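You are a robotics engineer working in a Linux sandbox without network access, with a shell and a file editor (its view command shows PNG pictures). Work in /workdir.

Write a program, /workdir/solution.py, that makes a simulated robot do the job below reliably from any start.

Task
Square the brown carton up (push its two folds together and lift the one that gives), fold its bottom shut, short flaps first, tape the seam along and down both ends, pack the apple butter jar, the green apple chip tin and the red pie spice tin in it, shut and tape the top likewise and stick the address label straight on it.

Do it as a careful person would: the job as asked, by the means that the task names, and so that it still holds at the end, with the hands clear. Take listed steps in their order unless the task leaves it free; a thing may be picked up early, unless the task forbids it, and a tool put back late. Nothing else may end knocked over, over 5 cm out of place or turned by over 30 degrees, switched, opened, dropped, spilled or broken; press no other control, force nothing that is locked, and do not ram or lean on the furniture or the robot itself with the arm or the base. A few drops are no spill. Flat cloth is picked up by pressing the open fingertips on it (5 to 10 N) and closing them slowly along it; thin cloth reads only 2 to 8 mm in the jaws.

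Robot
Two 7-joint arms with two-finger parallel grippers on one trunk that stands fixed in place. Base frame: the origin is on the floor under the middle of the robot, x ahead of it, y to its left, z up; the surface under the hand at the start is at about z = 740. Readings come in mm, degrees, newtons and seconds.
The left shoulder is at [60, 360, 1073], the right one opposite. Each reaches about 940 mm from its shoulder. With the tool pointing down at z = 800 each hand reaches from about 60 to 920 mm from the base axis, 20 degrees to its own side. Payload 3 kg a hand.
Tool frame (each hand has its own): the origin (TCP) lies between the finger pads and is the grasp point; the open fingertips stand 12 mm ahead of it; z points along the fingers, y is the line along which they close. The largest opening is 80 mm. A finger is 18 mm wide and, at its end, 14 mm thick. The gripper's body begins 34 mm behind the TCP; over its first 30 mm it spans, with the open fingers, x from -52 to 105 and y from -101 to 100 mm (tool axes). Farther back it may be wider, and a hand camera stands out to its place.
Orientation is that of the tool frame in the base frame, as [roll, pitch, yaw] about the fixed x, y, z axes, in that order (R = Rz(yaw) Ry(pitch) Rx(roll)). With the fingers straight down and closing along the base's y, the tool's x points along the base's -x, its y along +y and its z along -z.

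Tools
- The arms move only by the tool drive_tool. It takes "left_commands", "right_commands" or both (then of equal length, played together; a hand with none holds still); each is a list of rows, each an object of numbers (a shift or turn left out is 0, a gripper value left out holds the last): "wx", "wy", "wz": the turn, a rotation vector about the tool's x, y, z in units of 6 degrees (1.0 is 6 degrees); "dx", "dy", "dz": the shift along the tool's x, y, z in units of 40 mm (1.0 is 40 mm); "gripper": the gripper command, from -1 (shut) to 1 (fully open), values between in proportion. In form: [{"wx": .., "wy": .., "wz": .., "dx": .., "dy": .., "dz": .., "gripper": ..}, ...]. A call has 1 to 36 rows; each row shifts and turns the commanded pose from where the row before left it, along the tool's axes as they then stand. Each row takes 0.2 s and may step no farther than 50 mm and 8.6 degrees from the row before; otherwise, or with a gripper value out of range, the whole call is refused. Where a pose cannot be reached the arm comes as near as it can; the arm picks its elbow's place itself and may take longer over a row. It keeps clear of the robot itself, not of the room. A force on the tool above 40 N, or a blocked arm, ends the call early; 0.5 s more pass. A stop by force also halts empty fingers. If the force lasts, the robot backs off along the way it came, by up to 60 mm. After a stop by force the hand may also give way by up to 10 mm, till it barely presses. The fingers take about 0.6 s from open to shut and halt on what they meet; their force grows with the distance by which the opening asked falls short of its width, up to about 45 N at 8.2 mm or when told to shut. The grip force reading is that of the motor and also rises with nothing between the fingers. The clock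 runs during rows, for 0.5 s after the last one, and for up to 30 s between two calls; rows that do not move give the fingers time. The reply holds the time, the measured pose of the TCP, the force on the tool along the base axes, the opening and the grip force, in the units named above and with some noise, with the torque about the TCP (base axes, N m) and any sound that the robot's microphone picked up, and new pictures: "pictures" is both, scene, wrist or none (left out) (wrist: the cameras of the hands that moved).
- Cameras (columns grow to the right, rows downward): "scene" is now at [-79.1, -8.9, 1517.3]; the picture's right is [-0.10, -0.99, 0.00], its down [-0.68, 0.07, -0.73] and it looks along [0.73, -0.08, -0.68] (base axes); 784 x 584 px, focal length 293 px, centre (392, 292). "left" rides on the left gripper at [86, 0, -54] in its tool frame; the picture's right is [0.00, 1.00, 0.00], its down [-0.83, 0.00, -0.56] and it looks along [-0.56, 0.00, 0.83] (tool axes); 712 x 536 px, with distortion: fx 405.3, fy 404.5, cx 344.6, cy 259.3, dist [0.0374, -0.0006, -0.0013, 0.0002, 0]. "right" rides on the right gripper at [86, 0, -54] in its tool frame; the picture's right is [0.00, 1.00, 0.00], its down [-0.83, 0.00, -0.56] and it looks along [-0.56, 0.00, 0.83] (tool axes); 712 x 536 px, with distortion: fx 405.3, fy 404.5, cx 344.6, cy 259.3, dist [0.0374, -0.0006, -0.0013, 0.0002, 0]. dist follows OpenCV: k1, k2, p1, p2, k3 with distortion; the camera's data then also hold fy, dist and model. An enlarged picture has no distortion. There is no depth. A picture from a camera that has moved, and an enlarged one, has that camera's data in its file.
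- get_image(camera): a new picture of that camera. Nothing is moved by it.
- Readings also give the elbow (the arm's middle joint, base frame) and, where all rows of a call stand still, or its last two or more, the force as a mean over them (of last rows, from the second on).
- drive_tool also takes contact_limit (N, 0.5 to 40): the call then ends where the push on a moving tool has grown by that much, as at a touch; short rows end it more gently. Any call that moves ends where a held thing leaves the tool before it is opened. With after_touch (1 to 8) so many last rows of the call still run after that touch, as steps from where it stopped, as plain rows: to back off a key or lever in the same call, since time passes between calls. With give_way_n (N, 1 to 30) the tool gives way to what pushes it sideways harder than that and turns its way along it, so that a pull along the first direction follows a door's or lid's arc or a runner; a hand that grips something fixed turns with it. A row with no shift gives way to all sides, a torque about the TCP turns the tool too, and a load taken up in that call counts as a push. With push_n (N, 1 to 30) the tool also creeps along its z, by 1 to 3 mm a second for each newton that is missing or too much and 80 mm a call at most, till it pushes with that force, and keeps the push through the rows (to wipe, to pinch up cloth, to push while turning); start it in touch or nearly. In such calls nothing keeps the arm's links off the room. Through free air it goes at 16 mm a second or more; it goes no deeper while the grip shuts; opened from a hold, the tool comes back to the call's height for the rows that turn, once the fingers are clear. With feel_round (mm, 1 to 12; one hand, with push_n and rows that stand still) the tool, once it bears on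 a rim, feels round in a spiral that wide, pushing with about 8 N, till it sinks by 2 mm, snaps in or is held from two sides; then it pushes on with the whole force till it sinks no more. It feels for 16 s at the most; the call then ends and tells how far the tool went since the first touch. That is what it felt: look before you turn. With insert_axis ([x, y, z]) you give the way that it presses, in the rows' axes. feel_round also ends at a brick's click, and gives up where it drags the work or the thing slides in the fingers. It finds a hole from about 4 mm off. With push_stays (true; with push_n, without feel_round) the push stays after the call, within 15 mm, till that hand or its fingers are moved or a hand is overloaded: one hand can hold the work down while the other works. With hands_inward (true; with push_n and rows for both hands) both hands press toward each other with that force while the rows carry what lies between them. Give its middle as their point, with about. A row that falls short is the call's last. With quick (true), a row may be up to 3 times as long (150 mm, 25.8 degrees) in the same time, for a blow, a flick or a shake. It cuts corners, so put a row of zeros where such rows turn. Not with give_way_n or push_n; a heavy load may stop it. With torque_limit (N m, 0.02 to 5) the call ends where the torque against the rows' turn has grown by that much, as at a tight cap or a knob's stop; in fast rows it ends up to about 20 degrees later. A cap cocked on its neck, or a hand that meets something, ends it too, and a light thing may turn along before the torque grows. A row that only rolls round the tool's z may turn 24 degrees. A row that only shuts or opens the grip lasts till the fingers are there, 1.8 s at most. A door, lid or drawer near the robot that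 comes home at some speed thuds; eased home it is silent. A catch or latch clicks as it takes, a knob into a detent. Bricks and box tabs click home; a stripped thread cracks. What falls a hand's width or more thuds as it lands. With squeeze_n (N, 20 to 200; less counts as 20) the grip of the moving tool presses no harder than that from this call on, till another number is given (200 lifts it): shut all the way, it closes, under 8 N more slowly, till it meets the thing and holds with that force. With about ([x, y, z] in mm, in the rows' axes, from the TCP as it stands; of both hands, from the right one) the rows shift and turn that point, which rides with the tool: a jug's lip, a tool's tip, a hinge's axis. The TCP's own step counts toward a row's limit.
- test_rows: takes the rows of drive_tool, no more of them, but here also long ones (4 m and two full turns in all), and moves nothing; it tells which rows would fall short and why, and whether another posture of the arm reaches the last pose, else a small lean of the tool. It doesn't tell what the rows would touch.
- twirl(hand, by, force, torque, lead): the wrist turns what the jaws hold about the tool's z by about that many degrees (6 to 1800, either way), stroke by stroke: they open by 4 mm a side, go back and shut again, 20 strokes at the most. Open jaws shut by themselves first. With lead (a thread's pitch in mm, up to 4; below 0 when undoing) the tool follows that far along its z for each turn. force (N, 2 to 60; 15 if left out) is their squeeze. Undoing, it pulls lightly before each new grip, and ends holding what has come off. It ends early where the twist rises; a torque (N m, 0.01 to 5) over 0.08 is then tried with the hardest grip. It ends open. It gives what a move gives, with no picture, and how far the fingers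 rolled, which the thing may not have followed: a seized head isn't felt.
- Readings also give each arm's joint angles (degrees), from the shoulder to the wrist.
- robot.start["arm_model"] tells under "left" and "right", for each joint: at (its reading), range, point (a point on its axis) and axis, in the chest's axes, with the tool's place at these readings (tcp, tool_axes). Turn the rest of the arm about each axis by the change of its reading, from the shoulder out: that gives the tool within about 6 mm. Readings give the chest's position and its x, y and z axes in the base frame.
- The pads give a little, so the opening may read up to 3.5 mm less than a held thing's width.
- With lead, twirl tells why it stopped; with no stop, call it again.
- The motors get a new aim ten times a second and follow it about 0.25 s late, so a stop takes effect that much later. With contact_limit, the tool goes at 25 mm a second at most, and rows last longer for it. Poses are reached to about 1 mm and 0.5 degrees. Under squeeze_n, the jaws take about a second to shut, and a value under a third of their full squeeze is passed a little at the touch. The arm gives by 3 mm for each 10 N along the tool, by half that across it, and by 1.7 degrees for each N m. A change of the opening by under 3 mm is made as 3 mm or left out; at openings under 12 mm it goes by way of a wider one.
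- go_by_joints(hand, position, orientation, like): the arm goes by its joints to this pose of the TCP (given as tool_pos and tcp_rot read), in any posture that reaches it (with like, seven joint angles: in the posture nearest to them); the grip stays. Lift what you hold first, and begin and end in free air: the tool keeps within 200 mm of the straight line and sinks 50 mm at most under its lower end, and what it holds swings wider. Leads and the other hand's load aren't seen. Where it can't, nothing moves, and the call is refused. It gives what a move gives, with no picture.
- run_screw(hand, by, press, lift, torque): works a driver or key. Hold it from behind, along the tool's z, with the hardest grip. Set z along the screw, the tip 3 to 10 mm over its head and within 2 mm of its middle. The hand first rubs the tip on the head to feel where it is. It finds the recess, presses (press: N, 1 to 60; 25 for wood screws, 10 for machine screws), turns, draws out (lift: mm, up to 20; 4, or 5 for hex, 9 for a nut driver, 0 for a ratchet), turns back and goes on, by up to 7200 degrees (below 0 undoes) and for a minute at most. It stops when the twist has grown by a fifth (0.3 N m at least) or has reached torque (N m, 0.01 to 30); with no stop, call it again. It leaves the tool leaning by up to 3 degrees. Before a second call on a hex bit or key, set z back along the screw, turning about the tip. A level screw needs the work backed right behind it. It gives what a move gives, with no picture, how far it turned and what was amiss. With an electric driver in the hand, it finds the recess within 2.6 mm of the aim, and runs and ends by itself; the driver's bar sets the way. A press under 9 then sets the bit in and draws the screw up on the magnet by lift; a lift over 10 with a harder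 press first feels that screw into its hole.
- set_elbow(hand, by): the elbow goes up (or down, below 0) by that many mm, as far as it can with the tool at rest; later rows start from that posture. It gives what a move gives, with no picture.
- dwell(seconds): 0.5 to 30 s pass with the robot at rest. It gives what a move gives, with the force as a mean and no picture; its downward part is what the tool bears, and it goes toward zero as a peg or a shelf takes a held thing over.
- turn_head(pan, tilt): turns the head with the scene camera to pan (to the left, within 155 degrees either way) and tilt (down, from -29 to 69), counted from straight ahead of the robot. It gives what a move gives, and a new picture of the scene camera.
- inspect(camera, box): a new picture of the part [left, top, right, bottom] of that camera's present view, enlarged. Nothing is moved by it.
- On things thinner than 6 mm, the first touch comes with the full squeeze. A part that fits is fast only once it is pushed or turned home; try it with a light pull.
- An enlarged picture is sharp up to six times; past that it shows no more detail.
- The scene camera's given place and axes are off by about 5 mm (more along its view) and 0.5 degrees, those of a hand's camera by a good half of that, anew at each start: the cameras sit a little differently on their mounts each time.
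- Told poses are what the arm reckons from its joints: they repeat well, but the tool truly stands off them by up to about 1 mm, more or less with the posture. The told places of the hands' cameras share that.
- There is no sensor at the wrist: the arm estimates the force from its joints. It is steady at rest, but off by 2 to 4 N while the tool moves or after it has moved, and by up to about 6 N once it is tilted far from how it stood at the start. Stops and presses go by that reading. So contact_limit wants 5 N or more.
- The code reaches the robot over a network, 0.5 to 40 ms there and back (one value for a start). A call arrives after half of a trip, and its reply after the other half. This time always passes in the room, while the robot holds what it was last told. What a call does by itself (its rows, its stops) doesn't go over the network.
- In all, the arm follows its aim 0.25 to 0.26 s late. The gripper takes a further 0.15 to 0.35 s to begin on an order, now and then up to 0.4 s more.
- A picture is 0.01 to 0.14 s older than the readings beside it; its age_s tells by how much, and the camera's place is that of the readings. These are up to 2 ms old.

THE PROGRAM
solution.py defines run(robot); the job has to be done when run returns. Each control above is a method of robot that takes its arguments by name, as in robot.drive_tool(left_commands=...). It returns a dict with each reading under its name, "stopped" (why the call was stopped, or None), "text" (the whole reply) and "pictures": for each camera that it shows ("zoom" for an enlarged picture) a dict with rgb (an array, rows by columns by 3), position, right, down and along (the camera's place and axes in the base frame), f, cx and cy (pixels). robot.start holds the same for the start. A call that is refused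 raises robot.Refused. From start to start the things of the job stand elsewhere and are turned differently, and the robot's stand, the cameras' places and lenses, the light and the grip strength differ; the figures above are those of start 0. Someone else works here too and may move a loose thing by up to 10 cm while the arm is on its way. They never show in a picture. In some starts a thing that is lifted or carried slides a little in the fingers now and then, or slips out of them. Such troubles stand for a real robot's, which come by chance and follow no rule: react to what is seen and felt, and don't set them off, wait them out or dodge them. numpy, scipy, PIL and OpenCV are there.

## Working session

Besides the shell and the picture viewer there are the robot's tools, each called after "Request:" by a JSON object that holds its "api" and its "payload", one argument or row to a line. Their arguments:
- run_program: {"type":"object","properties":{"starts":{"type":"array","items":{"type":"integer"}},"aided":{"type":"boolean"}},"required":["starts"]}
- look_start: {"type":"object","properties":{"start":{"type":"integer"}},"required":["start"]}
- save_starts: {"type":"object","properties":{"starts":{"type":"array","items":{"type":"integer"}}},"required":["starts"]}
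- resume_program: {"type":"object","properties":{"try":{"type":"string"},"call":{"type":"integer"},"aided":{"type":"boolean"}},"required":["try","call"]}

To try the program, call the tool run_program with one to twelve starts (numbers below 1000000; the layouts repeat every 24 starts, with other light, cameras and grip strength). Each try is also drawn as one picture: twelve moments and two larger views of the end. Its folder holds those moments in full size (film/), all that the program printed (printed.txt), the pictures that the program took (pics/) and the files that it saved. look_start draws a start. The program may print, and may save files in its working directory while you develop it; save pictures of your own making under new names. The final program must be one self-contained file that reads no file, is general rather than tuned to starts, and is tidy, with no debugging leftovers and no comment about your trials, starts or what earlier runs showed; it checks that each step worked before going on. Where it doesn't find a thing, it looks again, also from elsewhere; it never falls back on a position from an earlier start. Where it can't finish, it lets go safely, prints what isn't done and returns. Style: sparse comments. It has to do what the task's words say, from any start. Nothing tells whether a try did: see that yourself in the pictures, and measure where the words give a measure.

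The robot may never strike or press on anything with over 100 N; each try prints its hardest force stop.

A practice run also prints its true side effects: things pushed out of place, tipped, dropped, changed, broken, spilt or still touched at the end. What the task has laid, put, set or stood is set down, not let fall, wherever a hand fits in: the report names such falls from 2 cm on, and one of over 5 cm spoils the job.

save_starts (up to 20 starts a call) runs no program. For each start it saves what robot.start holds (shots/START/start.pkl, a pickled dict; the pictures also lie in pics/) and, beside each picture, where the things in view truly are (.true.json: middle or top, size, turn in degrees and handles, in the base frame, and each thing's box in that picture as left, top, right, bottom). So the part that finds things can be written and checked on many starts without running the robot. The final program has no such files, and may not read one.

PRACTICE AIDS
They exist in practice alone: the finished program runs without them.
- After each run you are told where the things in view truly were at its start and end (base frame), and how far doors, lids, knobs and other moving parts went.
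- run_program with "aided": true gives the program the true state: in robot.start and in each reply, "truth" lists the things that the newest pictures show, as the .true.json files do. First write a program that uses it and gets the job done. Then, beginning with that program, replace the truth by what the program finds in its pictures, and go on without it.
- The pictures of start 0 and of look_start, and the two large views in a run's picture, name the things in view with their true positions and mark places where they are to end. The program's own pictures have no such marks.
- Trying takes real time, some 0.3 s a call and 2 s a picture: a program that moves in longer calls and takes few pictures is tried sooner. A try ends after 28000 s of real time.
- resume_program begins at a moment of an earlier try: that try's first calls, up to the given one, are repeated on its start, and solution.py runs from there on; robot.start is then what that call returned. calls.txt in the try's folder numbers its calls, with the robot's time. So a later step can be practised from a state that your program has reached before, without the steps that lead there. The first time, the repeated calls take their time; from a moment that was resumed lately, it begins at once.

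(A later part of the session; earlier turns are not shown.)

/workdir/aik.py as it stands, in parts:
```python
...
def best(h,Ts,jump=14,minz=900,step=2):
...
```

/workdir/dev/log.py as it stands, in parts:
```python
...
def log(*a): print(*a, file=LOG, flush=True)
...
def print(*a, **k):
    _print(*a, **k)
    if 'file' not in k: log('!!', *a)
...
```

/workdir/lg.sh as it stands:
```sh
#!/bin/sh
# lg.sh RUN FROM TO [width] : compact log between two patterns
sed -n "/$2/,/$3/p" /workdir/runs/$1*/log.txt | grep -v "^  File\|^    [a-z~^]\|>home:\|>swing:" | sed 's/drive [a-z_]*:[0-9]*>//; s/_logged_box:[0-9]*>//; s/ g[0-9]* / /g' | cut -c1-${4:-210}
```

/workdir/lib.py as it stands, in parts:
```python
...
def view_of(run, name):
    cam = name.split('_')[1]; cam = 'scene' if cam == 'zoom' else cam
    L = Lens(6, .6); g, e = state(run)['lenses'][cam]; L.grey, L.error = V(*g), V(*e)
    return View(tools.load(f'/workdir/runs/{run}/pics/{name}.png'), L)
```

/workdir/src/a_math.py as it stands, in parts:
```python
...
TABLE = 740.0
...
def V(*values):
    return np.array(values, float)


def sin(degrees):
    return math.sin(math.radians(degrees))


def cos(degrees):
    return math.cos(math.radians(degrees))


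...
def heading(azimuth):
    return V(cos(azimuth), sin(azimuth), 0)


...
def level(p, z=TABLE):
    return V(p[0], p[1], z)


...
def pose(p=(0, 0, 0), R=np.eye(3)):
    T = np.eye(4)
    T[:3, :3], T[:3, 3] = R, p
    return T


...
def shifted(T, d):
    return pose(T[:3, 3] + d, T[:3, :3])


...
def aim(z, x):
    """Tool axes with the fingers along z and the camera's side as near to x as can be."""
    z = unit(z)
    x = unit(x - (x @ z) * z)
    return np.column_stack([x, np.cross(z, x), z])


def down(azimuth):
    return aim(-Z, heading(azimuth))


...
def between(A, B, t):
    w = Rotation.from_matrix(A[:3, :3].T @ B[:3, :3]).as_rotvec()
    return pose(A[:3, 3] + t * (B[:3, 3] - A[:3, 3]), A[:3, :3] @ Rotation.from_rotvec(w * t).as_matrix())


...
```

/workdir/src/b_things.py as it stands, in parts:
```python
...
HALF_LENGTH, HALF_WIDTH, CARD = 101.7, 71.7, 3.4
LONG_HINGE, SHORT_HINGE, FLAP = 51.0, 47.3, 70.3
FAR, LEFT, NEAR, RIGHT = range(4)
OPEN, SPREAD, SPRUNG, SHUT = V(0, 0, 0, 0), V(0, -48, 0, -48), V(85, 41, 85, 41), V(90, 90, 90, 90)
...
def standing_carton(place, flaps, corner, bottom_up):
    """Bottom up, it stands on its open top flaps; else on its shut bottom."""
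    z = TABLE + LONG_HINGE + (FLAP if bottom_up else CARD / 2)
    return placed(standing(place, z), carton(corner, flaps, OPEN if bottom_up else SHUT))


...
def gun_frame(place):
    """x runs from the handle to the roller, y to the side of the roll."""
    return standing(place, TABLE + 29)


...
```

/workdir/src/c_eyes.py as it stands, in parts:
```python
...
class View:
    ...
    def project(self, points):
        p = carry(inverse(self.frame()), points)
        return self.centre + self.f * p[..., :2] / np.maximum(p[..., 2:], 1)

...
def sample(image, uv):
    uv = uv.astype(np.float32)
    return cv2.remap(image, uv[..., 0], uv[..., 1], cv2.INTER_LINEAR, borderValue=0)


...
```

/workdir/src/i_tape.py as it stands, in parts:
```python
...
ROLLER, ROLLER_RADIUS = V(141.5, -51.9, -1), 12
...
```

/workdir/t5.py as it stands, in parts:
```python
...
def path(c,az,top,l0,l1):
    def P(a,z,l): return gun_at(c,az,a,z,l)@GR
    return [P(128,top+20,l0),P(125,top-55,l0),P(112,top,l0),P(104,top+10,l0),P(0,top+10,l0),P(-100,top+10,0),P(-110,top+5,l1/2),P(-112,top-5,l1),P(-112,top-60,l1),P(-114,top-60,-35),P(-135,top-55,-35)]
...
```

```bash
cd /workdir; f(){ sed -n "/hold_flaps:130[36]/,/leave_seam/p" $1 | sed 's/drive [a-z_]*:[0-9]*>//; s/ q[-0-9,]*//; s/ T[-0-9.,]*//; s/\[[0-9.]*\] //' | grep "|r" | cut -c1-120 | head -$2; echo; }; f runs/056_start7/log.txt 48; f runs/056_start9/log.txt 36;  f runs/055_start3/log.txt 18
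```

```text
162 run_tape:1354 |r p810.0,21.5,1140.7 F-0.1,0.3,-3.0 o22.1 g20 
163 run_tape:1355 |r p796.2,20.4,1042.4 F-2.3,0.8,-4.1 o22.1 g20 
164 bear:1341 |r p776.2,20.4,1042.7 F0.9,-0.7,-4.9 o22.1 g20 
165 bear:1341 |r p772.4,19.7,1042.5 F1.0,-0.8,-4.6 o22.3 g20 heard: rip
166 bear:1341 |r p768.8,19.5,1042.9 F2.3,-0.1,-6.3 o22.5 g20 
167 bear:1341 |r p767.0,19.2,1042.8 F2.9,-0.4,-5.8 o22.8 g20 
168 roll:1351 |r p768.7,20.0,1110.4 F-2.7,2.2,-4.6 o22.1 g20 heard: snap, rip
169 run_tape:1358 |r p789.3,21.5,1098.6 F-0.4,1.0,-5.4 o22.1 g20 
170 bear:1341 |r p789.3,20.9,1092.3 F-1.4,1.2,4.1 o22.1 g20 
171 bear:1341 |r p789.0,21.0,1092.4 F-1.3,1.2,2.5 o22.1 g20 
172 roll:1351 |r p715.1,19.2,1091.7 F-2.2,1.8,3.7 o22.1 g20 heard: rip, rip, rip
176 roll:1351 |r p597.2,16.5,1090.0 F-2.5,0.6,-0.7 o22.3 g20 heard: rip, rip, rip
177 run_tape:1363 |r p350.4,7.7,1019.8 F-3.5,2.0,-4.2 o22.1 g20 
178 bear:1341 |r p359.2,8.3,1018.5 F-7.0,1.0,-3.8 o22.3 g20 
179 bear:1341 |r p361.5,8.6,1018.9 F-7.8,0.3,-4.3 o22.8 g20 
180 bear:1341 |r p363.3,8.8,1018.7 F-6.2,0.2,-4.1 o23.0 g20 
181 bear:1341 |r p365.9,8.0,1018.7 F-6.1,0.7,-4.4 o23.7 g20 
182 leave_seam:1381 |r p366.9,8.6,1073.9 F-0.8,0.8,-3.8 o23.7 g20 
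202 run_tape:1354 |r p808.1,21.2,1141.7 F-1.7,0.6,-3.9 o22.1 g20 
203 run_tape:1355 |r p794.3,21.0,1043.6 F-2.3,2.7,-3.5 o22.1 g20 
204 bear:1341 |r p774.9,20.0,1044.3 F0.8,1.3,-2.9 o22.1 g20 
205 bear:1341 |r p771.6,19.4,1044.8 F2.3,1.4,-4.6 o22.3 g19 heard: rip
206 bear:1341 |r p768.9,19.6,1044.4 F2.1,0.7,-4.1 o22.5 g20 
207 bear:1341 |r p766.9,19.0,1044.4 F1.9,-0.5,-3.5 o22.8 g19 
208 roll:1351 |r p765.2,20.6,1111.0 F-1.5,0.2,-3.6 o22.1 g20 heard: snap, rip
209 run_tape:1358 |r p786.9,21.5,1100.2 F-2.8,3.2,-3.3 o22.1 g21 
210 bear:1341 |r p787.3,21.1,1092.9 F-1.2,2.9,3.7 o22.1 g20 
211 roll:1351 |r p712.7,19.0,1092.1 F-0.6,1.8,2.2 o22.1 g20 heard: rip, rip, rip
215 roll:1351 |r p595.7,15.3,1090.0 F-2.6,1.6,-2.5 o22.1 g21 heard: rip, rip, rip
216 run_tape:1363 |r p348.0,7.2,1020.1 F-3.4,0.7,-4.0 o22.1 g20 
217 bear:1341 |r p357.5,7.8,1019.9 F-5.9,0.0,-4.7 o22.3 g20 
218 bear:1341 |r p360.6,8.4,1020.1 F-5.7,1.0,-5.8 o22.8 g20 
219 bear:1341 |r p363.4,8.1,1019.8 F-4.3,-2.1,-4.3 o23.0 g20 
220 bear:1341 |r p366.9,8.3,1019.5 F-5.4,-0.1,-4.4 o23.7 g20 
221 leave_seam:1381 |r p368.6,7.7,1074.3 F-1.0,-1.0,-6.2 o23.9 g20 
243 run_tape:1354 |r p807.5,21.7,1143.1 F-1.8,-1.7,-4.0 o22.1 g20 
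244 run_tape:1355 |r p793.7,22.0,1044.5 F-1.8,2.0,-3.4 o22.1 g20 
245 bear:1341 |r p773.7,20.7,1045.8 F2.7,1.2,-4.2 o22.3 g20 heard: rip
246 bear:1341 |r p771.9,20.7,1046.0 F1.7,1.3,-4.2 o22.3 g20 
247 bear:1341 |r p768.4,19.8,1045.0 F1.7,2.8,-4.4 o22.8 g20 
248 bear:1341 |r p765.4,19.8,1045.7 F1.3,2.0,-4.0 o23.0 g20 
249 roll:1351 |r p762.6,20.6,1112.6 F-1.7,1.0,-4.5 o22.1 g20 heard: rip
250 run_tape:1358 |r p786.4,21.7,1100.8 F-1.5,1.1,-4.2 o22.1 g20 
251 bear:1341 |r p787.7,21.6,1095.2 F-2.9,1.6,1.3 o38.4 g0 STOP stopped in row 4 (left hand): the force on the tool pass
252 leave_seam:1381 |r p787.5,21.2,1124.7 F-2.4,0.0,0.0 o29.4 g20 heard: rip

166 run_tape:1354 |r p713.7,24.6,1140.2 F-0.4,-1.3,-4.2 o22.0 g24 
167 run_tape:1355 |r p699.6,23.1,1042.8 F0.1,0.0,-4.6 o22.0 g24 
168 bear:1341 |r p680.6,20.4,1043.0 F3.0,0.0,-3.6 o22.0 g24 
169 bear:1341 |r p676.4,20.0,1042.7 F4.0,-0.2,-3.4 o22.3 g24 heard: rip
170 bear:1341 |r p673.8,19.9,1043.2 F3.9,-0.2,-4.4 o22.6 g25 
171 bear:1341 |r p671.0,18.9,1043.5 F4.6,0.5,-3.9 o22.6 g24 
172 roll:1351 |r p668.7,19.7,1109.7 F-0.3,-0.9,-4.0 o22.0 g24 heard: rip
173 run_tape:1358 |r p692.1,22.7,1099.0 F-0.8,-0.3,-4.0 o22.0 g24 
174 bear:1341 |r p692.7,22.3,1091.9 F0.1,-0.8,4.0 o22.0 g23 heard: rip
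175 roll:1351 |r p619.0,13.7,1091.8 F0.5,-0.6,3.7 o22.0 g24 heard: rip, rip, rip
179 roll:1351 |r p583.3,7.3,1094.0 F1.1,-0.7,-1.6 o22.0 g24 STOP stopped in row 10 (right hand): the force on the tool c
180 leave_seam:1381 |r p582.5,7.9,1126.9 F-0.1,-0.3,-4.7 o22.0 g24 
203 run_tape:1354 |r p714.8,21.3,1143.3 F-0.8,-0.6,-4.3 o22.0 g24 
204 run_tape:1355 |r p700.6,21.1,1045.6 F-0.1,-0.9,-4.3 o22.0 g24 
205 bear:1341 |r p680.5,18.5,1045.7 F2.9,-1.0,-4.6 o22.0 g24 
206 bear:1341 |r p677.0,17.9,1045.9 F3.8,-0.2,-3.4 o22.3 g24 heard: rip
207 bear:1341 |r p674.5,17.4,1045.9 F4.6,0.5,-4.1 o22.3 g24 
208 bear:1341 |r p672.8,17.1,1046.4 F5.3,0.4,-3.4 o22.6 g24 
209 roll:1351 |r p673.7,17.3,1113.4 F-0.4,0.2,-5.8 o22.0 g24 
210 run_tape:1358 |r p693.7,19.6,1101.5 F1.0,-0.4,-3.9 o22.0 g24 
211 bear:1341 |r p694.2,20.3,1093.2 F1.4,0.8,3.3 o22.0 g24 heard: rip
212 roll:1351 |r p619.6,11.7,1093.1 F1.3,-0.5,2.9 o22.0 g24 heard: rip, rip, rip
216 roll:1351 |r p503.3,-1.1,1092.9 F-0.7,0.0,-1.7 o22.0 g25 heard: rip, rip, rip
217 run_tape:1363 |r p257.0,-30.4,1023.4 F-0.3,0.3,-4.0 o22.0 g24 
218 bear:1341 |r p265.2,-29.5,1022.1 F-5.4,-0.5,-4.2 o22.3 g24 heard: rip
219 roll:1351 |r p265.4,-29.4,988.2 F-3.4,-1.1,-4.7 o22.3 g24 heard: rip
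220 roll:1351 |r p265.5,-29.4,981.9 F-3.4,-1.2,-4.7 o22.3 g24 
221 roll:1351 |r p265.0,-29.0,975.3 F-3.4,-0.7,-4.8 o22.3 g24 
222 roll:1351 |r p265.4,-28.9,969.8 F-3.9,-0.6,-5.3 o22.3 g24 
223 roll:1351 |r p265.3,-28.7,963.7 F-3.7,-0.7,-4.7 o22.3 g24 
224 roll:1351 |r p265.7,-29.1,956.1 F-3.5,-0.9,-4.8 o22.3 g24 
225 run_tape:1371 |r p311.0,-24.1,1015.3 F-2.8,-1.4,-4.5 o22.3 g24 heard: snap
226 run_tape:1374 |r p291.5,-26.8,1014.8 F1.2,-0.8,-5.3 o22.3 g24 
227 leave_seam:1381 |r p291.6,-26.5,1120.1 F-0.3,-0.9,-5.5 o22.3 g24 

172 run_tape:1354 |r p812.8,-0.1,1142.3 F1.8,-3.9,-3.9 o22.0 g30 
173 run_tape:1355 |r p799.1,0.3,1044.2 F1.8,-3.8,-4.0 o22.0 g30 
174 bear:1341 |r p779.2,-0.1,1044.8 F4.0,-1.4,-4.0 o22.0 g30 
175 bear:1341 |r p775.3,-0.5,1044.9 F5.1,-2.2,-4.4 o22.2 g30 heard: rip
176 bear:1341 |r p771.7,-1.0,1044.7 F7.0,-1.9,-3.8 o22.6 g30 
177 roll:1351 |r p772.5,0.1,1112.5 F1.6,-3.5,-4.2 o22.0 g30 heard: rip
178 run_tape:1358 |r p792.1,0.6,1101.0 F2.4,-3.0,-3.4 o22.0 g30 
179 bear:1341 |r p791.7,0.3,1093.4 F1.5,-2.3,3.2 o22.0 g30 heard: rip
180 roll:1351 |r p717.4,0.1,1092.7 F1.9,-2.8,2.3 o22.0 g30 heard: rip, rip
184 roll:1351 |r p600.2,-0.8,1091.0 F0.6,-2.1,-0.6 o22.0 g30 heard: rip, rip, rip
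185 run_tape:1363 |r p352.7,-3.6,1021.0 F1.6,-1.9,-4.9 o22.1 g30 
186 bear:1341 |r p361.3,-3.1,1020.5 F-3.3,-1.9,-4.5 o22.1 g30 heard: rip
187 bear:1341 |r p362.2,-2.9,1020.7 F-3.9,-1.1,-4.0 o22.1 g30 
188 roll:1351 |r p362.7,-2.2,954.4 F-2.4,-1.0,-4.1 o22.3 g30 heard: rip
189 run_tape:1368 |r p408.7,-1.5,1012.6 F-1.2,-2.7,-4.4 o22.2 g30 heard: snap
190 run_tape:1371 |r p387.9,-2.4,1012.1 F1.0,-3.7,-4.4 o22.2 g30 
191 leave_seam:1378 |r p387.7,-2.0,1118.4 F1.2,-2.3,-2.5 o22.1 g30 
346 run_tape:1354 |r p798.4,13.9,1075.3 F1.8,-2.1,-4.2 o22.0 g30 
```

```bash
cd /workdir; ./lg.sh 056_start8 "== stand done" "== fold1 done" 170 | sed 's/ q[-0-9,]*//g' | grep -A60 "fold_right_long" | grep -v "look_over\|inspe" | head -64;  for d in runs/055_start? runs/056_start?; do grep "fold_left_long" $d/log.txt | sed 's/.* F\([-0-9.,]*\).*/\1/' | tr '\n' ' '; echo; done; grep "roll:\|run_tape" runs/056_start9/log.txt | tail -4 | cut -c1-200
```

```text
134 [292.1] fold_right_long:1178 |l p644.9,48.5,974.5 F-0.3,-0.3,0.7 o79.5 |r p637.6,-67.1,1012.2 F0.0,-1.8,-0.3 o0.0 
135 [294.2] fold_right_long:1179 |l p644.6,48.6,921.5 F-0.4,1.9,2.5 o79.2 
136 [295.9] fold_right_long:1180 |r p637.6,-66.9,992.1 F-1.8,0.2,4.9 o0.0 
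137 [298.0] fold_right_long:1181 |r p640.7,-27.6,980.1 F1.0,-4.5,2.1 o0.0 
138 [303.4] fold_right_long:1182 |l p450.3,450.2,1050.3 F-0.6,-0.5,-0.8 o79.5 
139 [306.9] fold_right_long:1183 |r p641.6,5.2,928.6 F0.5,-2.2,5.5 o0.0 
140 [309.8] leave_long:1166 |r p639.7,-24.7,1019.4 F1.2,-1.5,-1.3 o0.0 
141 [313.9] leave_long:1167 |r p451.7,-449.5,1050.2 F1.1,-0.9,-0.2 o0.0 
      box standing [641.7  23.3  -2.4] [59.4  0.2 78.6 42.8 87.7]
      near_flap_angle 48
146 [324.7] fold_left_long:1189 |l p646.5,106.5,1007.8 F0.9,-2.8,0.7 o0.0 
147 [326.0] fold_left_long:1190 |l p646.4,106.0,991.6 F-0.1,-1.3,2.3 o0.0 
148 [330.9] fold_left_long:1191 |l p643.8,32.4,927.7 F0.1,-1.5,-1.3 o0.0 
149 [333.9] leave_long:1166 |l p644.7,63.3,1020.9 F-0.3,-0.3,-1.7 o0.0 
150 [338.1] leave_long:1167 |l p450.5,449.4,1049.6 F-0.6,-0.2,1.5 o0.0 
      box standing [641.8 -52.2  -2.2] [61.7 13.3 49.4 39.9 89.6]
      near_flap_angle 50
!! Trying again: a flap has not stayed folded
      box standing [641.2 -52.4  -2.2] [63.9 13.3 50.5 40.1 89.6]
      near_flap_angle 48
160 [358.9] fold_left_long:1189 |l p645.4,15.9,1006.6 F-1.3,-1.3,0.6 o0.0 
161 [360.3] fold_left_long:1190 |l p645.7,15.7,989.7 F-1.3,-0.4,-0.6 o0.0 
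162 [365.2] fold_left_long:1191 |l p643.8,-42.3,930.4 F-1.1,-2.0,4.1 o0.0 
163 [368.1] leave_long:1166 |l p644.2,-11.2,1021.2 F-0.2,-2.1,-0.5 o0.0 
164 [371.8] leave_long:1167 |l p449.7,450.2,1050.7 F0.3,0.1,1.5 o0.0 
      box standing [641.2 -61.8  -2.3] [66.6 42.6 49.9 40.6 90.1]
      near_flap_angle 48
== fold1 done, call 169, t=381 box [641.2 -61.8  -2.3]
-1.3,0.6,1.1 -1.1,-1.1,2.8 -1.1,-1.9,6.3 -1.1,-2.2,-0.3 0.5,-1.1,-0.2 -0.1,0.3,-0.1 -3.0,0.5,4.8 -1.8,0.5,5.7 -1.5,-0.2,-1.1 0.5,0.3,-0.4 
-1.1,-0.7,0.7 -0.7,-1.2,5.8 -0.7,0.7,6.5 -0.6,0.1,-0.2 -0.2,0.2,0.5 -0.2,0.3,1.4 -2.4,1.4,7.3 0.8,0.5,7.6 0.5,-0.1,0.2 -0.8,-0.8,-0.4 

0.6,-1.3,-1.7 1.2,-2.0,3.5 1.8,-3.7,4.2 1.8,-1.8,-2.0 0.1,-0.9,-1.7 0.9,-1.3,-0.9 -1.9,-1.5,4.2 1.5,-1.1,3.0 -1.2,-2.5,-2.3 0.9,0.0,0.2 
-2.3,1.0,1.1 -1.4,0.6,4.4 -0.2,0.5,7.6 -2.1,-0.2,0.7 0.2,1.2,-0.4 


-0.2,2.2,-0.9 -0.6,0.9,3.0 2.4,1.8,4.1 1.9,2.0,-1.2 0.1,-0.5,-2.1 
0.9,-2.8,0.7 -0.1,-1.3,2.3 0.1,-1.5,-1.3 -0.3,-0.3,-1.7 -0.6,-0.2,1.5 -1.3,-1.3,0.6 -1.3,-0.4,-0.6 -1.1,-2.0,4.1 -0.2,-2.1,-0.5 0.3,0.1,1.5 
-3.1,0.6,1.7 -2.8,-0.2,5.1 -1.8,-1.0,6.9 -2.8,-0.4,0.6 -0.7,-1.3,0.3 
223 [486.4] drive run_tape:1367>roll:1351 |r p265.3,-28.7,963.7 F-3.7,-0.7,-4.7 o22.3 g24 q74,-19,-35,173,134,58,-54 
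224 [487.6] drive run_tape:1367>roll:1351 |r p265.7,-29.1,956.1 F-3.5,-0.9,-4.8 o22.3 g24 q74,-17,-35,173,134,61,-54 
225 [489.7] drive tape_seam:1417>run_tape:1371 |r p311.0,-24.1,1015.3 F-2.8,-1.4,-4.5 o22.3 g24 q75,-27,-36,165,119,42,-20 heard: snap
226 [490.6] drive tape_seam:1417>run_tape:1374 |r p291.5,-26.8,1014.8 F1.2,-0.8,-5.3 o22.3 g24 q74,-30,-34,168,122,41,-22 
```

```bash
cd /workdir; cat > t11.py <<'E'
import aik
from lib import *
np.set_printoptions(precision=0)
def hang_path(box, work, pitch, cam, hand):
    ahead = X
    hinge = level(box, TABLE+145) - LONG_HINGE*ahead
    R = aim(cos(pitch)*ahead - sin(pitch)*Z, cam*Y)
    T = pose(hinge - 47*R[:,2], R)
    hanging = pose(level(box, TABLE+290), down(90*cam))
    U = pose(level(work, TABLE+223) + HALF_WIDTH*heading(work[2]+90*cam), down(work[2]+180))
    return [shifted(T, 70*Z-70*R[:,2]), shifted(T,-55*R[:,2]), T, shifted(T,50*Z), between(shifted(T,130*Z), hanging, .5), hanging, shifted(U,45*Z), U]
for box in ((523,46),(610,40),(610,124),(610,203),(646,76)):
  for hand,cam in (('left',1),('left',-1),('right',1),('right',-1)):
    out=[]
    for pitch in (20,30,40):
        P=hang_path(V(*box),V(box[0],10,0),pitch,cam,hand)
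        m,i,q=aik.best(hand,P)
        out.append('%3.0f %s'%(m, '-' if q is None else q[2,:7]))
    print(box,hand,cam,' | '.join(out))
E
python3 t11.py; for d in runs/055_start? runs/056_start?; do echo $d $(grep "hang_by_flap" $d/log.txt | head -2 | sed 's/.*|l p\([-0-9.,]*\).* q\([-0-9,]*\)/\1 q\2/' | cut -c1-90); done
```

```text
(523, 46) left 1  31 [ 20.  25. -73. 152. 124.  78. -59.] |  31 [ 37.  44. -86. 153. 125.  81. -43.] |  38 [ 43.  45. -90. 150. 116.  72. -35.]
(523, 46) left -1  16 [  39.  -78. -107.  159.    1.  -17. -187.] |  28 [  43.  -70. -115.  140. -119.   -1.  -67.] |  28 [  45.  -57. -112.  144.  -98.    1.  -77.]
(523, 46) right 1  -1 - |  -1 - |   8 [141.  82. -75. 135.  83.  25. 105.]
(523, 46) right -1  46 [-48. -53. 105. 136. -83.  17.  67.] |  53 [  -3.   27.   63.  137. -110.   68.   49.] |  49 [-61. -27. 111. 136. -75.  17.  39.]
(610, 40) left 1  35 [  4.  22. -49. 141. 128.  65. -59.] |  43 [ 11.  19. -53. 138. 121.  52. -51.] |  53 [ 18.  19. -57. 136. 111.  42. -39.]
(610, 40) left -1  13 [-125.   86.   68.  124. -150.   -0.  -39.] |  28 [  60.  -70. -113.  125. -135.    0.  -41.] |  33 [  59.  -64. -111.  132. -103.    8.  -67.]
(610, 40) right 1   4 [123.  83. -63. 124.  84.  -6. 105.] |  14 [121.  72. -64. 126.  80.  -2.  99.] |  18 [122.  72. -71. 125.  81.  14.  95.]
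(610, 40) right -1  43 [  14.   27.   39.  130. -121.   66.   55.] |  50 [   9.   24.   41.  128. -113.   55.   47.] |  44 [ -12.   34.   62.  127. -108.   56.   33.]
(610, 124) left 1  25 [ 26.  17. -61. 150. 138.  62. -63.] |   6 [ 37.  15. -69. 147. 131.  48. -55.] |  41 [ 46.  18. -75. 144. 121.  38. -41.]
(610, 124) left -1   6 [-129.   92.   69.  137. -158.   12.  -37.] |  20 [-125.   78.   72.  138. -143.   15.  -37.] |  20 [  60.   78.  -87.  150.  137.   82. -189.]
(610, 124) right 1  -1 - |  -1 - |   8 [123.  84. -76. 114.  74.  27. 111.]
(610, 124) right -1  36 [111.  54. -63. 115. -77.  19.  55.] |  36 [ 98.  39. -51. 115. -77.  22.  43.] |  36 [ 76.  29. -28. 114. -74.  27.  29.]
(610, 203) left 1  16 [  79.  -15. -108.  153.  148.   44.  -91.] |  13 [ 71.  36. -87. 155. 144.  55. -41.] |   8 [ 75.  58. -88. 154. 134.  61. -15.]
(610, 203) left -1  -1 - |  14 [-125.   85.   73.  148. -150.   27.  -33.] |   8 [  76.   71.  -87.  156.  138.   69. -187.]
(610, 203) right 1  -1 - |  -1 - |  -1 -
(610, 203) right -1  -1 - |  -1 - |  -1 -
(646, 76) left 1  31 [ -5.  18. -33. 139. 133.  57. -63.] |   6 [-108.   60.   70.  146.   -1.  -27.   21.] |  14 [-102.   43.   67.  144.    0.  -19.   35.]
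(646, 76) left -1   4 [  45.   73.  -77.  145.  159.   90. -203.] |  18 [-117.   75.   70.  126. -139.    8.  -37.] |  33 [  66.  -65. -110.  129. -114.   12.  -53.]
(646, 76) right 1  -1 - |  11 [118.  83. -70. 117.  79.   9. 105.] |  16 [116.  76. -71. 116.  76.  18. 101.]
(646, 76) right -1  36 [  28.   30.   24.  120. -118.   60.   53.] |  37 [100.  45. -62. 116. -81.  11.  49.] |  37 [ 74.  28. -33. 116. -79.  21.  31.]
runs/055_start0 466.3,-33.0,919.3 q-47,-76,110,142,27,-8,-22 518.3,-32.8,899.7 q-58,-78,112,135,25,-12,-22
runs/055_start3 467.8,55.9,921.3 q-56,-62,120,151,46,-27,-46 519.9,55.5,902.3 q-68,-64,122,144,39,-31,-44
runs/056_start1
runs/056_start2 469.7,34.9,920.7 q-52,-69,117,147,50,-18,-45 521.6,36.9,901.9 q-64,-69,120,141,44,-23,-44
runs/056_start4 502.8,-19.2,919.4 q-53,-77,106,140,7,-9,-6 554.3,-15.8,900.7 q-63,-79,108,134,6,-12,-6
runs/056_start5 460.9,70.2,919.3 q-50,-75,108,159,7,-31,-7 501.3,69.2,904.8 q-59,-78,109,153,3,-33,-4 left hand out of reach, approached as far as th
runs/056_start6
runs/056_start7 471.6,129.3,919.6 q-56,-69,113,162,20,-33,-19 494.1,131.9,911.6 q-58,-78,108,160,4,-32,-2 left hand out of reach, approached as far as t
runs/056_start8 503.7,8.8,920.1 q-54,-75,108,145,13,-16,-13 556.1,10.5,900.6 q-65,-78,110,137,12,-19,-12
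runs/056_start9 381.5,-26.9,921.2 q-72,-13,137,144,-100,54,64 433.5,-27.3,901.8 q-78,-21,136,138,-105,46,68
```

```bash
cd /workdir; cat > t11.py <<'E'
import aik
from lib import *
np.set_printoptions(precision=0)
GUN_GRIP = pose((-35, -18.4, -6), aim(V(sin(13.5), 0, -cos(13.5)), -X))
class J:
    def __init__(s, box, rim): s.box, s.r = box, rim
    def on_box(s, a, b, z): return level(s.box, z) + a*heading(s.box[2]) + b*heading(s.box[2]+90)
def at(j, along, dz, lean):
    ahead = heading(j.box[2])
    nose, roll_side = -cos(lean) * Z - sin(lean) * ahead, cos(lean) * ahead - sin(lean) * Z
    R = np.column_stack([nose, roll_side, np.cross(nose, roll_side)])
    return pose(j.on_box(along, 0, j.r+dz) - R @ ROLLER, R) @ GUN_GRIP
print('near wall')
for work in ((523,10,8),(523,50,8),(523,90,8),(523,90,16),(610,10,1),(610,-30,1),(646,10,-3),(646,40,-3)):
  for rim in (914.5,846):
    j=J(V(*work),rim); out=[]
    for lean in (-62,-70,-78):
        m,i,q=aik.best('right',[at(j,-98,12,15),at(j,-108,18,5),at(j,-119,12,-30),at(j,-122,-9,lean),at(j,-110,-50,lean),at(j,-110,-50,-31)])
        out.append('%3.0f %s'%(m,'-' if q is None else q[4,:7]))
    m,i,q=aik.best('right',[at(j,145,50,5),at(j,131,-48,5),at(j,103,20,5),at(j,94,20,15),at(j,-98,12,15)])
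    print(work,rim,' | '.join(out),'far %.0f'%m)
print('carry')
for gun,work in (((733,-525,-7),(610,10,1)),((904,-457,-5),(646,10,-3)),((832,-489,13),(646,10,-3)),((539,-528,4),(523,70,8)),((788,-339,-1),(610,28,1)),((900,-560,12),(646,10,-3))):
    j=J(V(*work),914.5); T=gun_frame(V(*gun))@GUN_GRIP
    out=[]
    for wx,wy in ((620,-400),(560,-400)):
        W1=gun_frame(V(min(gun[0],wx+35),wy,0))@GUN_GRIP; W1[2,3]=1000
        W2=shifted(at(j,20,70,0),-200*Y)
        m,i,q=aik.best('right',[T,shifted(T,110*Z),W1,W2,at(j,145,50,5)])
        out.append('%3.0f %s'%(m,i if q is None else q[2:,:7].tolist().__repr__()[:0]+' '.join(str(r) for r in q[2:4,:7])))
    print(gun,' | '.join(out))
E
python3 t11.py
```

```text
near wall
(523, 10, 8) 914.5   9 [-68.  60.  96. 164. 127.  22. -83.] |   4 [-67.  53.  92. 167. 125.  33. -89.] |   5 [ -64.   72.   78.  165.  126.   23. -117.] far 38
(523, 10, 8) 846  15 [-59.  66.  77. 161. 121.  25. -93.] |  12 [ -56.   65.   71.  162.  118.   31. -103.] |  16 [ -51.   62.   63.  162.  114.   39. -111.] far 44
(523, 50, 8) 914.5  11 [ 56. -11. -11. 167. 135.  64. -47.] |   7 [ 75.  -8. -29. 168. 138.  69. -61.] |  -1 - far 36
(523, 50, 8) 846   7 [133.  32. -76. 167. 153.  95. -33.] |   9 [-12.  19.  51. 163. 133.  71. -77.] |  11 [ -5.  26.  42. 162. 132.  76. -91.] far 42
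(523, 90, 8) 914.5  24 [-75.  11. 125. 160. 139.  58. -53.] |  21 [-47.  17.  96. 161. 141.  59. -71.] |  21 [ -40.   50.   79.  158.  137.   45. -107.] far 34
(523, 90, 8) 846  20 [-14.  18.  59. 157. 137.  64. -65.] |   8 [115.  24. -56. 162. 156.  90. -51.] |   8 [ 92.  23. -34. 161. 155.  93. -67.] far 37
(523, 90, 16) 914.5  17 [ 55.  -8. -14. 163. 123.  68. -43.] |  10 [ -5.  -6.  48. 165. 128.  77. -53.] |   4 [-42. -37.  98. 169. 149. 104. -45.] far 21
(523, 90, 16) 846  32 [-42.  44.  75. 156. 114.  41. -71.] |  28 [-37.  43.  68. 157. 115.  48. -83.] |  31 [ -40.   59.   65.  155.  111.   40. -101.] far 25
(610, 10, 1) 914.5  33 [-64.  21. 100. 157. 129.  51. -57.] |  30 [-55.  29.  88. 158. 131.  50. -75.] |  29 [-49.  39.  79. 158. 130.  50. -93.] far 22
(610, 10, 1) 846  19 [107.  24. -66. 159. 145.  88. -39.] |  19 [ 88.  20. -46. 159. 145.  89. -55.] |  28 [-27.  38.  54. 154. 127.  62. -95.] far 26
(610, -30, 1) 914.5  26 [-72.  34. 100. 160. 121.  42. -61.] |  21 [-69.  24.  96. 163. 124.  55. -69.] |  22 [-61.  44.  82. 161. 122.  44. -93.] far 26
(610, -30, 1) 846  31 [-53.  41.  75. 156. 119.  44. -73.] |  28 [-48.  41.  67. 157. 119.  50. -85.] |  31 [ -54.   63.   65.  155.  115.   37. -107.] far 30
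(646, 10, -3) 914.5  28 [-51.   9.  88. 152. 136.  57. -51.] |  25 [-49.  43.  82. 150. 135.  41. -87.] |  25 [ -45.   48.   76.  151.  134.   44. -101.] far 8
(646, 10, -3) 846  29 [-38.  42.  69. 147. 131.  45. -77.] |  28 [-32.  41.  62. 148. 132.  52. -87.] |  30 [ -33.   51.   60.  147.  129.   52. -103.] far 14
(646, 40, -3) 914.5  24 [-44.  39.  84. 145. 138.  37. -75.] |  21 [-41.  40.  79. 147. 139.  43. -87.] |  21 [ -38.   46.   74.  148.  139.   46. -101.] far -1
(646, 40, -3) 846  25 [-33.  45.  68. 143. 135.  43. -81.] |  25 [-33.  53.  66. 143. 134.  44. -97.] |  26 [ -30.   56.   61.  144.  133.   49. -107.] far 7
carry
(733, -525, -7)  22 [ 16.   2. -22. 131.   4.  34.  -9.] [-31.  15.  32. 106.  71.  80.  63.] |  22 [-57. -12.  51. 142.  19.  33. -21.] [-31.  15.  32. 106.  71.  80.  63.]
(904, -457, -5)   9 [-62.   3.  56. 131.  -2.  33.  -5.] [-61.  43.  77. 103.  42.  56.  77.] |   9 [-106.   42.  101.  138.  -55.   50.   31.] [-64.  65.  91. 106.  11.  47.  95.]
(832, -489, 13)   9 [-62.   3.  56. 131.  -2.  33.  -5.] [-42.  24.  48. 101.  65.  71.  67.] |   9 [-51. -11.  45. 142.  17.  33. -19.] [-42.  24.  48. 101.  65.  71.  67.]
(539, -528, 4)  36 [-115.   52.  109.  147.  -62.   57.   35.] [-74.  36.  93. 121.  48.  58.  71.] |  36 [-115.   52.  109.  147.  -62.   57.   35.] [-74.  36.  93. 121.  48.  58.  71.]
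(788, -339, -1)  20 [-62.   3.  56. 131.  -2.  33.  -5.] [-26.  15.  28. 106.  72.  79.  63.] |  20 [-51. -11.  45. 142.  17.  33. -19.] [-26.  15.  28. 106.  72.  79.  63.]
(900, -560, 12)  -1 0 |  -1 0
```

```bash
cd /workdir; grep -n -B4 -A1 "near_flap_angle -12" runs/056_start2/log.txt | cut -c1-200; grep -h -B2 "near_flap_angle" runs/05[56]_start?/log.txt | grep -v "^--" | python3 -c "
import sys,re
L=sys.stdin.read().split('\n'); out=[]
import glob
for f in sorted(glob.glob('runs/05[56]_start?/log.txt')):
    L=open(f).read().split('\n'); tr=None; row=[]
    for l in L:
        if 'get_i' in l and 'locate_box' in l: tr=l
        if 'near_flap_angle' in l:
            row.append(l.split()[-1]+'/'+','.join(re.findall(r'(?:left|right) [BT]=([-0-9.]+)',tr)))
    print(f[5:15],' '.join(row))
"; head -3 runs/056_start2/calls.txt; ls runs/056_start2/pics | head -5
```

```text
348-299 [653.4] drive locate_box:800>look_over:699 |l p527.5,7.1,1080.0 F0.1,-0.9,-0.6 o80.0 g0 q35,6,2,109,-0,65,38 
349-300 [653.4] get_i locate_box:800>look_over:700 back B=90.0 back T=-14.5 front B=90.0 front T=-7.7 left B=89.7 left wall=89.9 right T=55.7 right wall=89.9 [611.0, -63.0, 792.0] -179.0 90
350-301 [656.7] drive locate_box:802>home:645 |l p450.6,450.2,1050.3 F-0.5,-1.3,1.6 o80.0 g0 q15,-27,-26,147,-14,59,-1 
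351-      box standing [610.8   8.6   1. ] [  0.8 -14.   57.   -6.9  90.2]
352:      near_flap_angle -12
353-!! Trying again: a flap has not stayed folded
--
367-313 [686.2] drive locate_box:800>look_over:699 |l p523.9,4.9,1079.5 F-0.8,-1.4,-1.0 o80.0 g0 q34,6,3,110,-0,65,39 
368-314 [686.2] get_i locate_box:800>look_over:700 back B=90.0 back T=-14.5 front B=90.0 front T=-7.7 left T=56.5 left wall=89.9 right B=89.7 right T=55.7 right wall=89.9 [613.0, -64.0, 792.0] -178.0 
369-315 [689.6] drive locate_box:802>home:645 |l p450.5,450.2,1050.9 F1.1,-0.4,0.4 o80.0 g0 q15,-27,-27,146,-14,59,-2 
370-      box standing [610.3   7.9   1.5] [ 59.  -14.2  58.   -6.8  90.2]
371:      near_flap_angle -12
372-316 [694.0] drive fold_flaps:1204>fold_right_long:1178 |l p609.3,41.3,903.9 F-0.4,-1.3,0.1 o80.0 g0 q40,27,-10,107,6,47,-62 |r p612.8,-83.8,942.4 F0.9,0.6,-0.6 o0.0 g31 q26,18,-4,117,42,43,-100 
--
392-334 [743.8] drive locate_box:800>look_over:699 |l p530.1,4.4,1079.5 F0.3,-1.9,-0.4 o79.8 g0 q21,7,17,109,-2,65,40 
393-335 [743.8] get_i locate_box:800>look_over:700 back B=90.0 back T=38.9 front B=90.0 front T=38.3 left B=89.7 left T=85.5 left wall=89.9 right T=85.5 right wall=89.9 [615.0, -65.0, 792.0] -179.0 90
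394-336 [747.2] drive locate_box:802>home:645 |l p450.3,450.2,1050.5 F-0.1,1.3,0.1 o79.8 g0 q1,-25,-14,147,-7,58,-7 
395-      box standing [613.    6.7   1.4] [67.2 38.9 63.7 38.3 90.3]
396:      near_flap_angle -12
397-== fold2 done, call 336, t=747 box [613.    6.7   1.4]
--
457-388 [867.7] drive locate_box:800>look_over:699 |l p528.4,3.3,1081.7 F-0.9,0.1,0.8 o79.8 g0 q25,7,13,108,-1,65,39 
458-389 [867.7] get_i locate_box:800>look_over:700 back B=90.0 back T=90.2 front B=90.0 front T=90.1 left B=89.7 left T=89.8 left wall=89.9 right T=89.8 right wall=89.9 [616.0, -65.0, 792.0] -179.0 90
459-390 [870.9] drive locate_box:802>home:645 |l p449.6,450.2,1050.1 F0.0,-0.2,-0.7 o79.8 g0 q4,-25,-17,147,-8,58,-7 
460-      box standing [613.3   6.9   1.4] [93.1 85.1 90.  85.5 90.2]
461:      near_flap_angle -12
462-391 [870.9] inspe search:734>zoom_across:696  [616.0, -65.0, 792.0] -179.0 90
055_start0 2/ 64/58.0 64/57.9,58.8 46/88.5,83.5 48/85.8,85.9 48/85.8,85.9 2/89.9 2/89.8 58/55.5 64/55.9,55.5 52/85.6,85.6 48/85.5,85.6 48/85.5,85.6 -10/89.8,89.8 18/89.8,89.8 18/89.7,89.7
055_start3 -2/ 72/58.7 62/58.7,58.9 44/88.4,83.4 44/85.8,86.0 46/85.8,86.0 0/89.9 2/89.8 58/89.8,53.9 -12/89.7,54.5,53.8 -12/89.7,85.3,85.3 -12/89.7,85.5,85.6 -12/89.7,85.5,85.6 -12/89.7,89.7,89.7 18/89.7,89.7,89.7 18/89.7,89.7,89.7
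056_start1 
056_start2 -2/ 56/57.6 62/57.6,58.8 44/88.4,83.4 44/85.9,86.0 44/85.9,86.0 2/89.7 2/89.7 -12/89.7,55.7 58/89.7,55.7 -12/56.5,89.7,55.7 48/89.7,85.6,85.5 -12/89.7,85.5,85.5 46/89.7,85.5,85.5 -12/89.7,89.8,89.8 14/89.7,89.8,89.8 14/89.7,89.8,89.8
056_start4 -2/ 58/59.2 64/59.2,59.1 42/88.4,83.4 48/85.8,85.9 48/85.8,85.9 44/86.5,86.5 44/86.7,86.7
056_start5 
056_start6 
056_start7 -2/ 60/59.0 62/58.9,58.4 42/88.4,83.4 48/86.0,86.0 48/86.0,86.0 -12/90.0,90.0 -12/90.0,90.0
056_start8 2/ 64/58.5 62/58.5,58.9 48/88.0,84.1 50/86.2,85.2 48/86.2,85.2 48/85.9,86.0 50/85.9,86.0 46/86.7,86.7 46/86.8,86.8
056_start9 -2/ 70/57.5 58/57.5,58.4 42/88.4,83.4 44/85.8,86.0 46/85.8,86.0 -8/90.0,90.0
1 3.6 s drive_tool
2 4.7 s turn_head
3 5.1 s inspect
000_left.json
000_left.png
000_right.json
000_right.png
000_scene.json
```

```bash
cd /workdir; cat >> lib.py <<'E'
import re
def shots(run):
    """[(log line index, picture name)] for every picture the program took, and the log lines"""
    L = open(f'/workdir/runs/{run}/log.txt').read().split('\n')
    idx = [i for i, l in enumerate(L) if re.match(r'\d+ \[[\d.]+\] (get_i|inspe|turn_)', l)]
    names = sorted((os.path.basename(f)[:-4] for f in glob.glob(f'/workdir/runs/{run}/pics/*.png') if not os.path.basename(f).startswith('000')), key=lambda s: int(s.split('_')[0]))
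    assert len(idx) == len(names), (len(idx), len(names))
    return list(zip(idx, names)), L
def nums(s): return V(*map(float, re.findall(r'-?\d+\.?\d*', s)))
class FakeJob(Job):
    def __init__(self, box, bottom_up): self.box, self.bottom_up = V(*box), bottom_up
E
cat > t11.py <<'E'
from lib import *
for run in ('055_start0','055_start3','056_start2','056_start4','056_start8','056_start9'):
    S,L=shots(run); up=[i for i,l in enumerate(L) if l.startswith('== upright')]; up=up[0] if up else 1e9; out=[]
    for i,n in S:
        if 'locate_box' in L[i] and n.endswith('left'):
            k=[j for j in range(i,i+6) if 'box standing' in L[j]][0]; p=nums(L[k])
            job=FakeJob(p[:3], i<up); view=view_of(run,n); corner=p[7]
            sharp = np.hypot(*np.gradient(np.log(view.rgb[..., 0] + 20)))
            def sharpness(angle):
                flap = standing_carton(job.box, OPEN + angle, corner, job.bottom_up)[3 * NEAR + 1]
                edges = flap[[1, 3], None] + np.linspace(0.3, 0.7, 30)[:, None] * (flap[5] - flap[1])
                return np.median(sample(sharp, view.project(edges)), axis=1).max()
            a=max(range(-4,80,2),key=sharpness); lo=max(map(sharpness,range(-4,9,2))); hi=max(map(sharpness,range(44,76,2)))
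            out.append('%d(%.0f/%.0f)'%(a,100*lo,100*hi))
    print(run,' '.join(out))
E
python3 t11.py
```

```text
055_start0 2(24/2) 60(1/16) 66(1/20) 46(1/42) 48(2/47) 48(2/42) 2(27/1) 2(29/6) 58(1/8) 62(1/8) 52(1/21) 48(2/15) 48(2/12) 54(0/0) 18(0/7) 18(0/9)
055_start3 -2(30/1) 72(1/7) 64(1/22) 44(2/24) 44(2/39) 46(2/33) 0(18/2) 2(23/2) 58(1/8) 64(1/9) 48(1/7) 44(2/6) 44(1/7) 40(1/1) 18(1/6) 18(1/10)
056_start2 -2(33/1) 56(1/9) 62(1/25) 44(2/29) 44(2/35) 44(2/38) 0(19/2) 2(23/2) 54(1/7) 58(1/7) 62(1/5) 48(1/16) 48(2/7) 50(2/8) 58(1/1) 14(1/9) 14(1/9)
056_start4 -2(24/1) 60(1/11) 62(1/26) 42(1/35) 48(2/36) 48(2/38) 44(3/28) 44(3/28)
056_start8 2(25/2) 60(1/12) 62(1/16) 48(2/34) 46(2/38) 48(2/41) 48(3/39) 50(3/38) 46(3/27) 46(3/27)
056_start9 -2(30/1) 70(1/38) 60(1/46) 42(2/45) 44(2/54) 46(1/45) 36(1/1)
```

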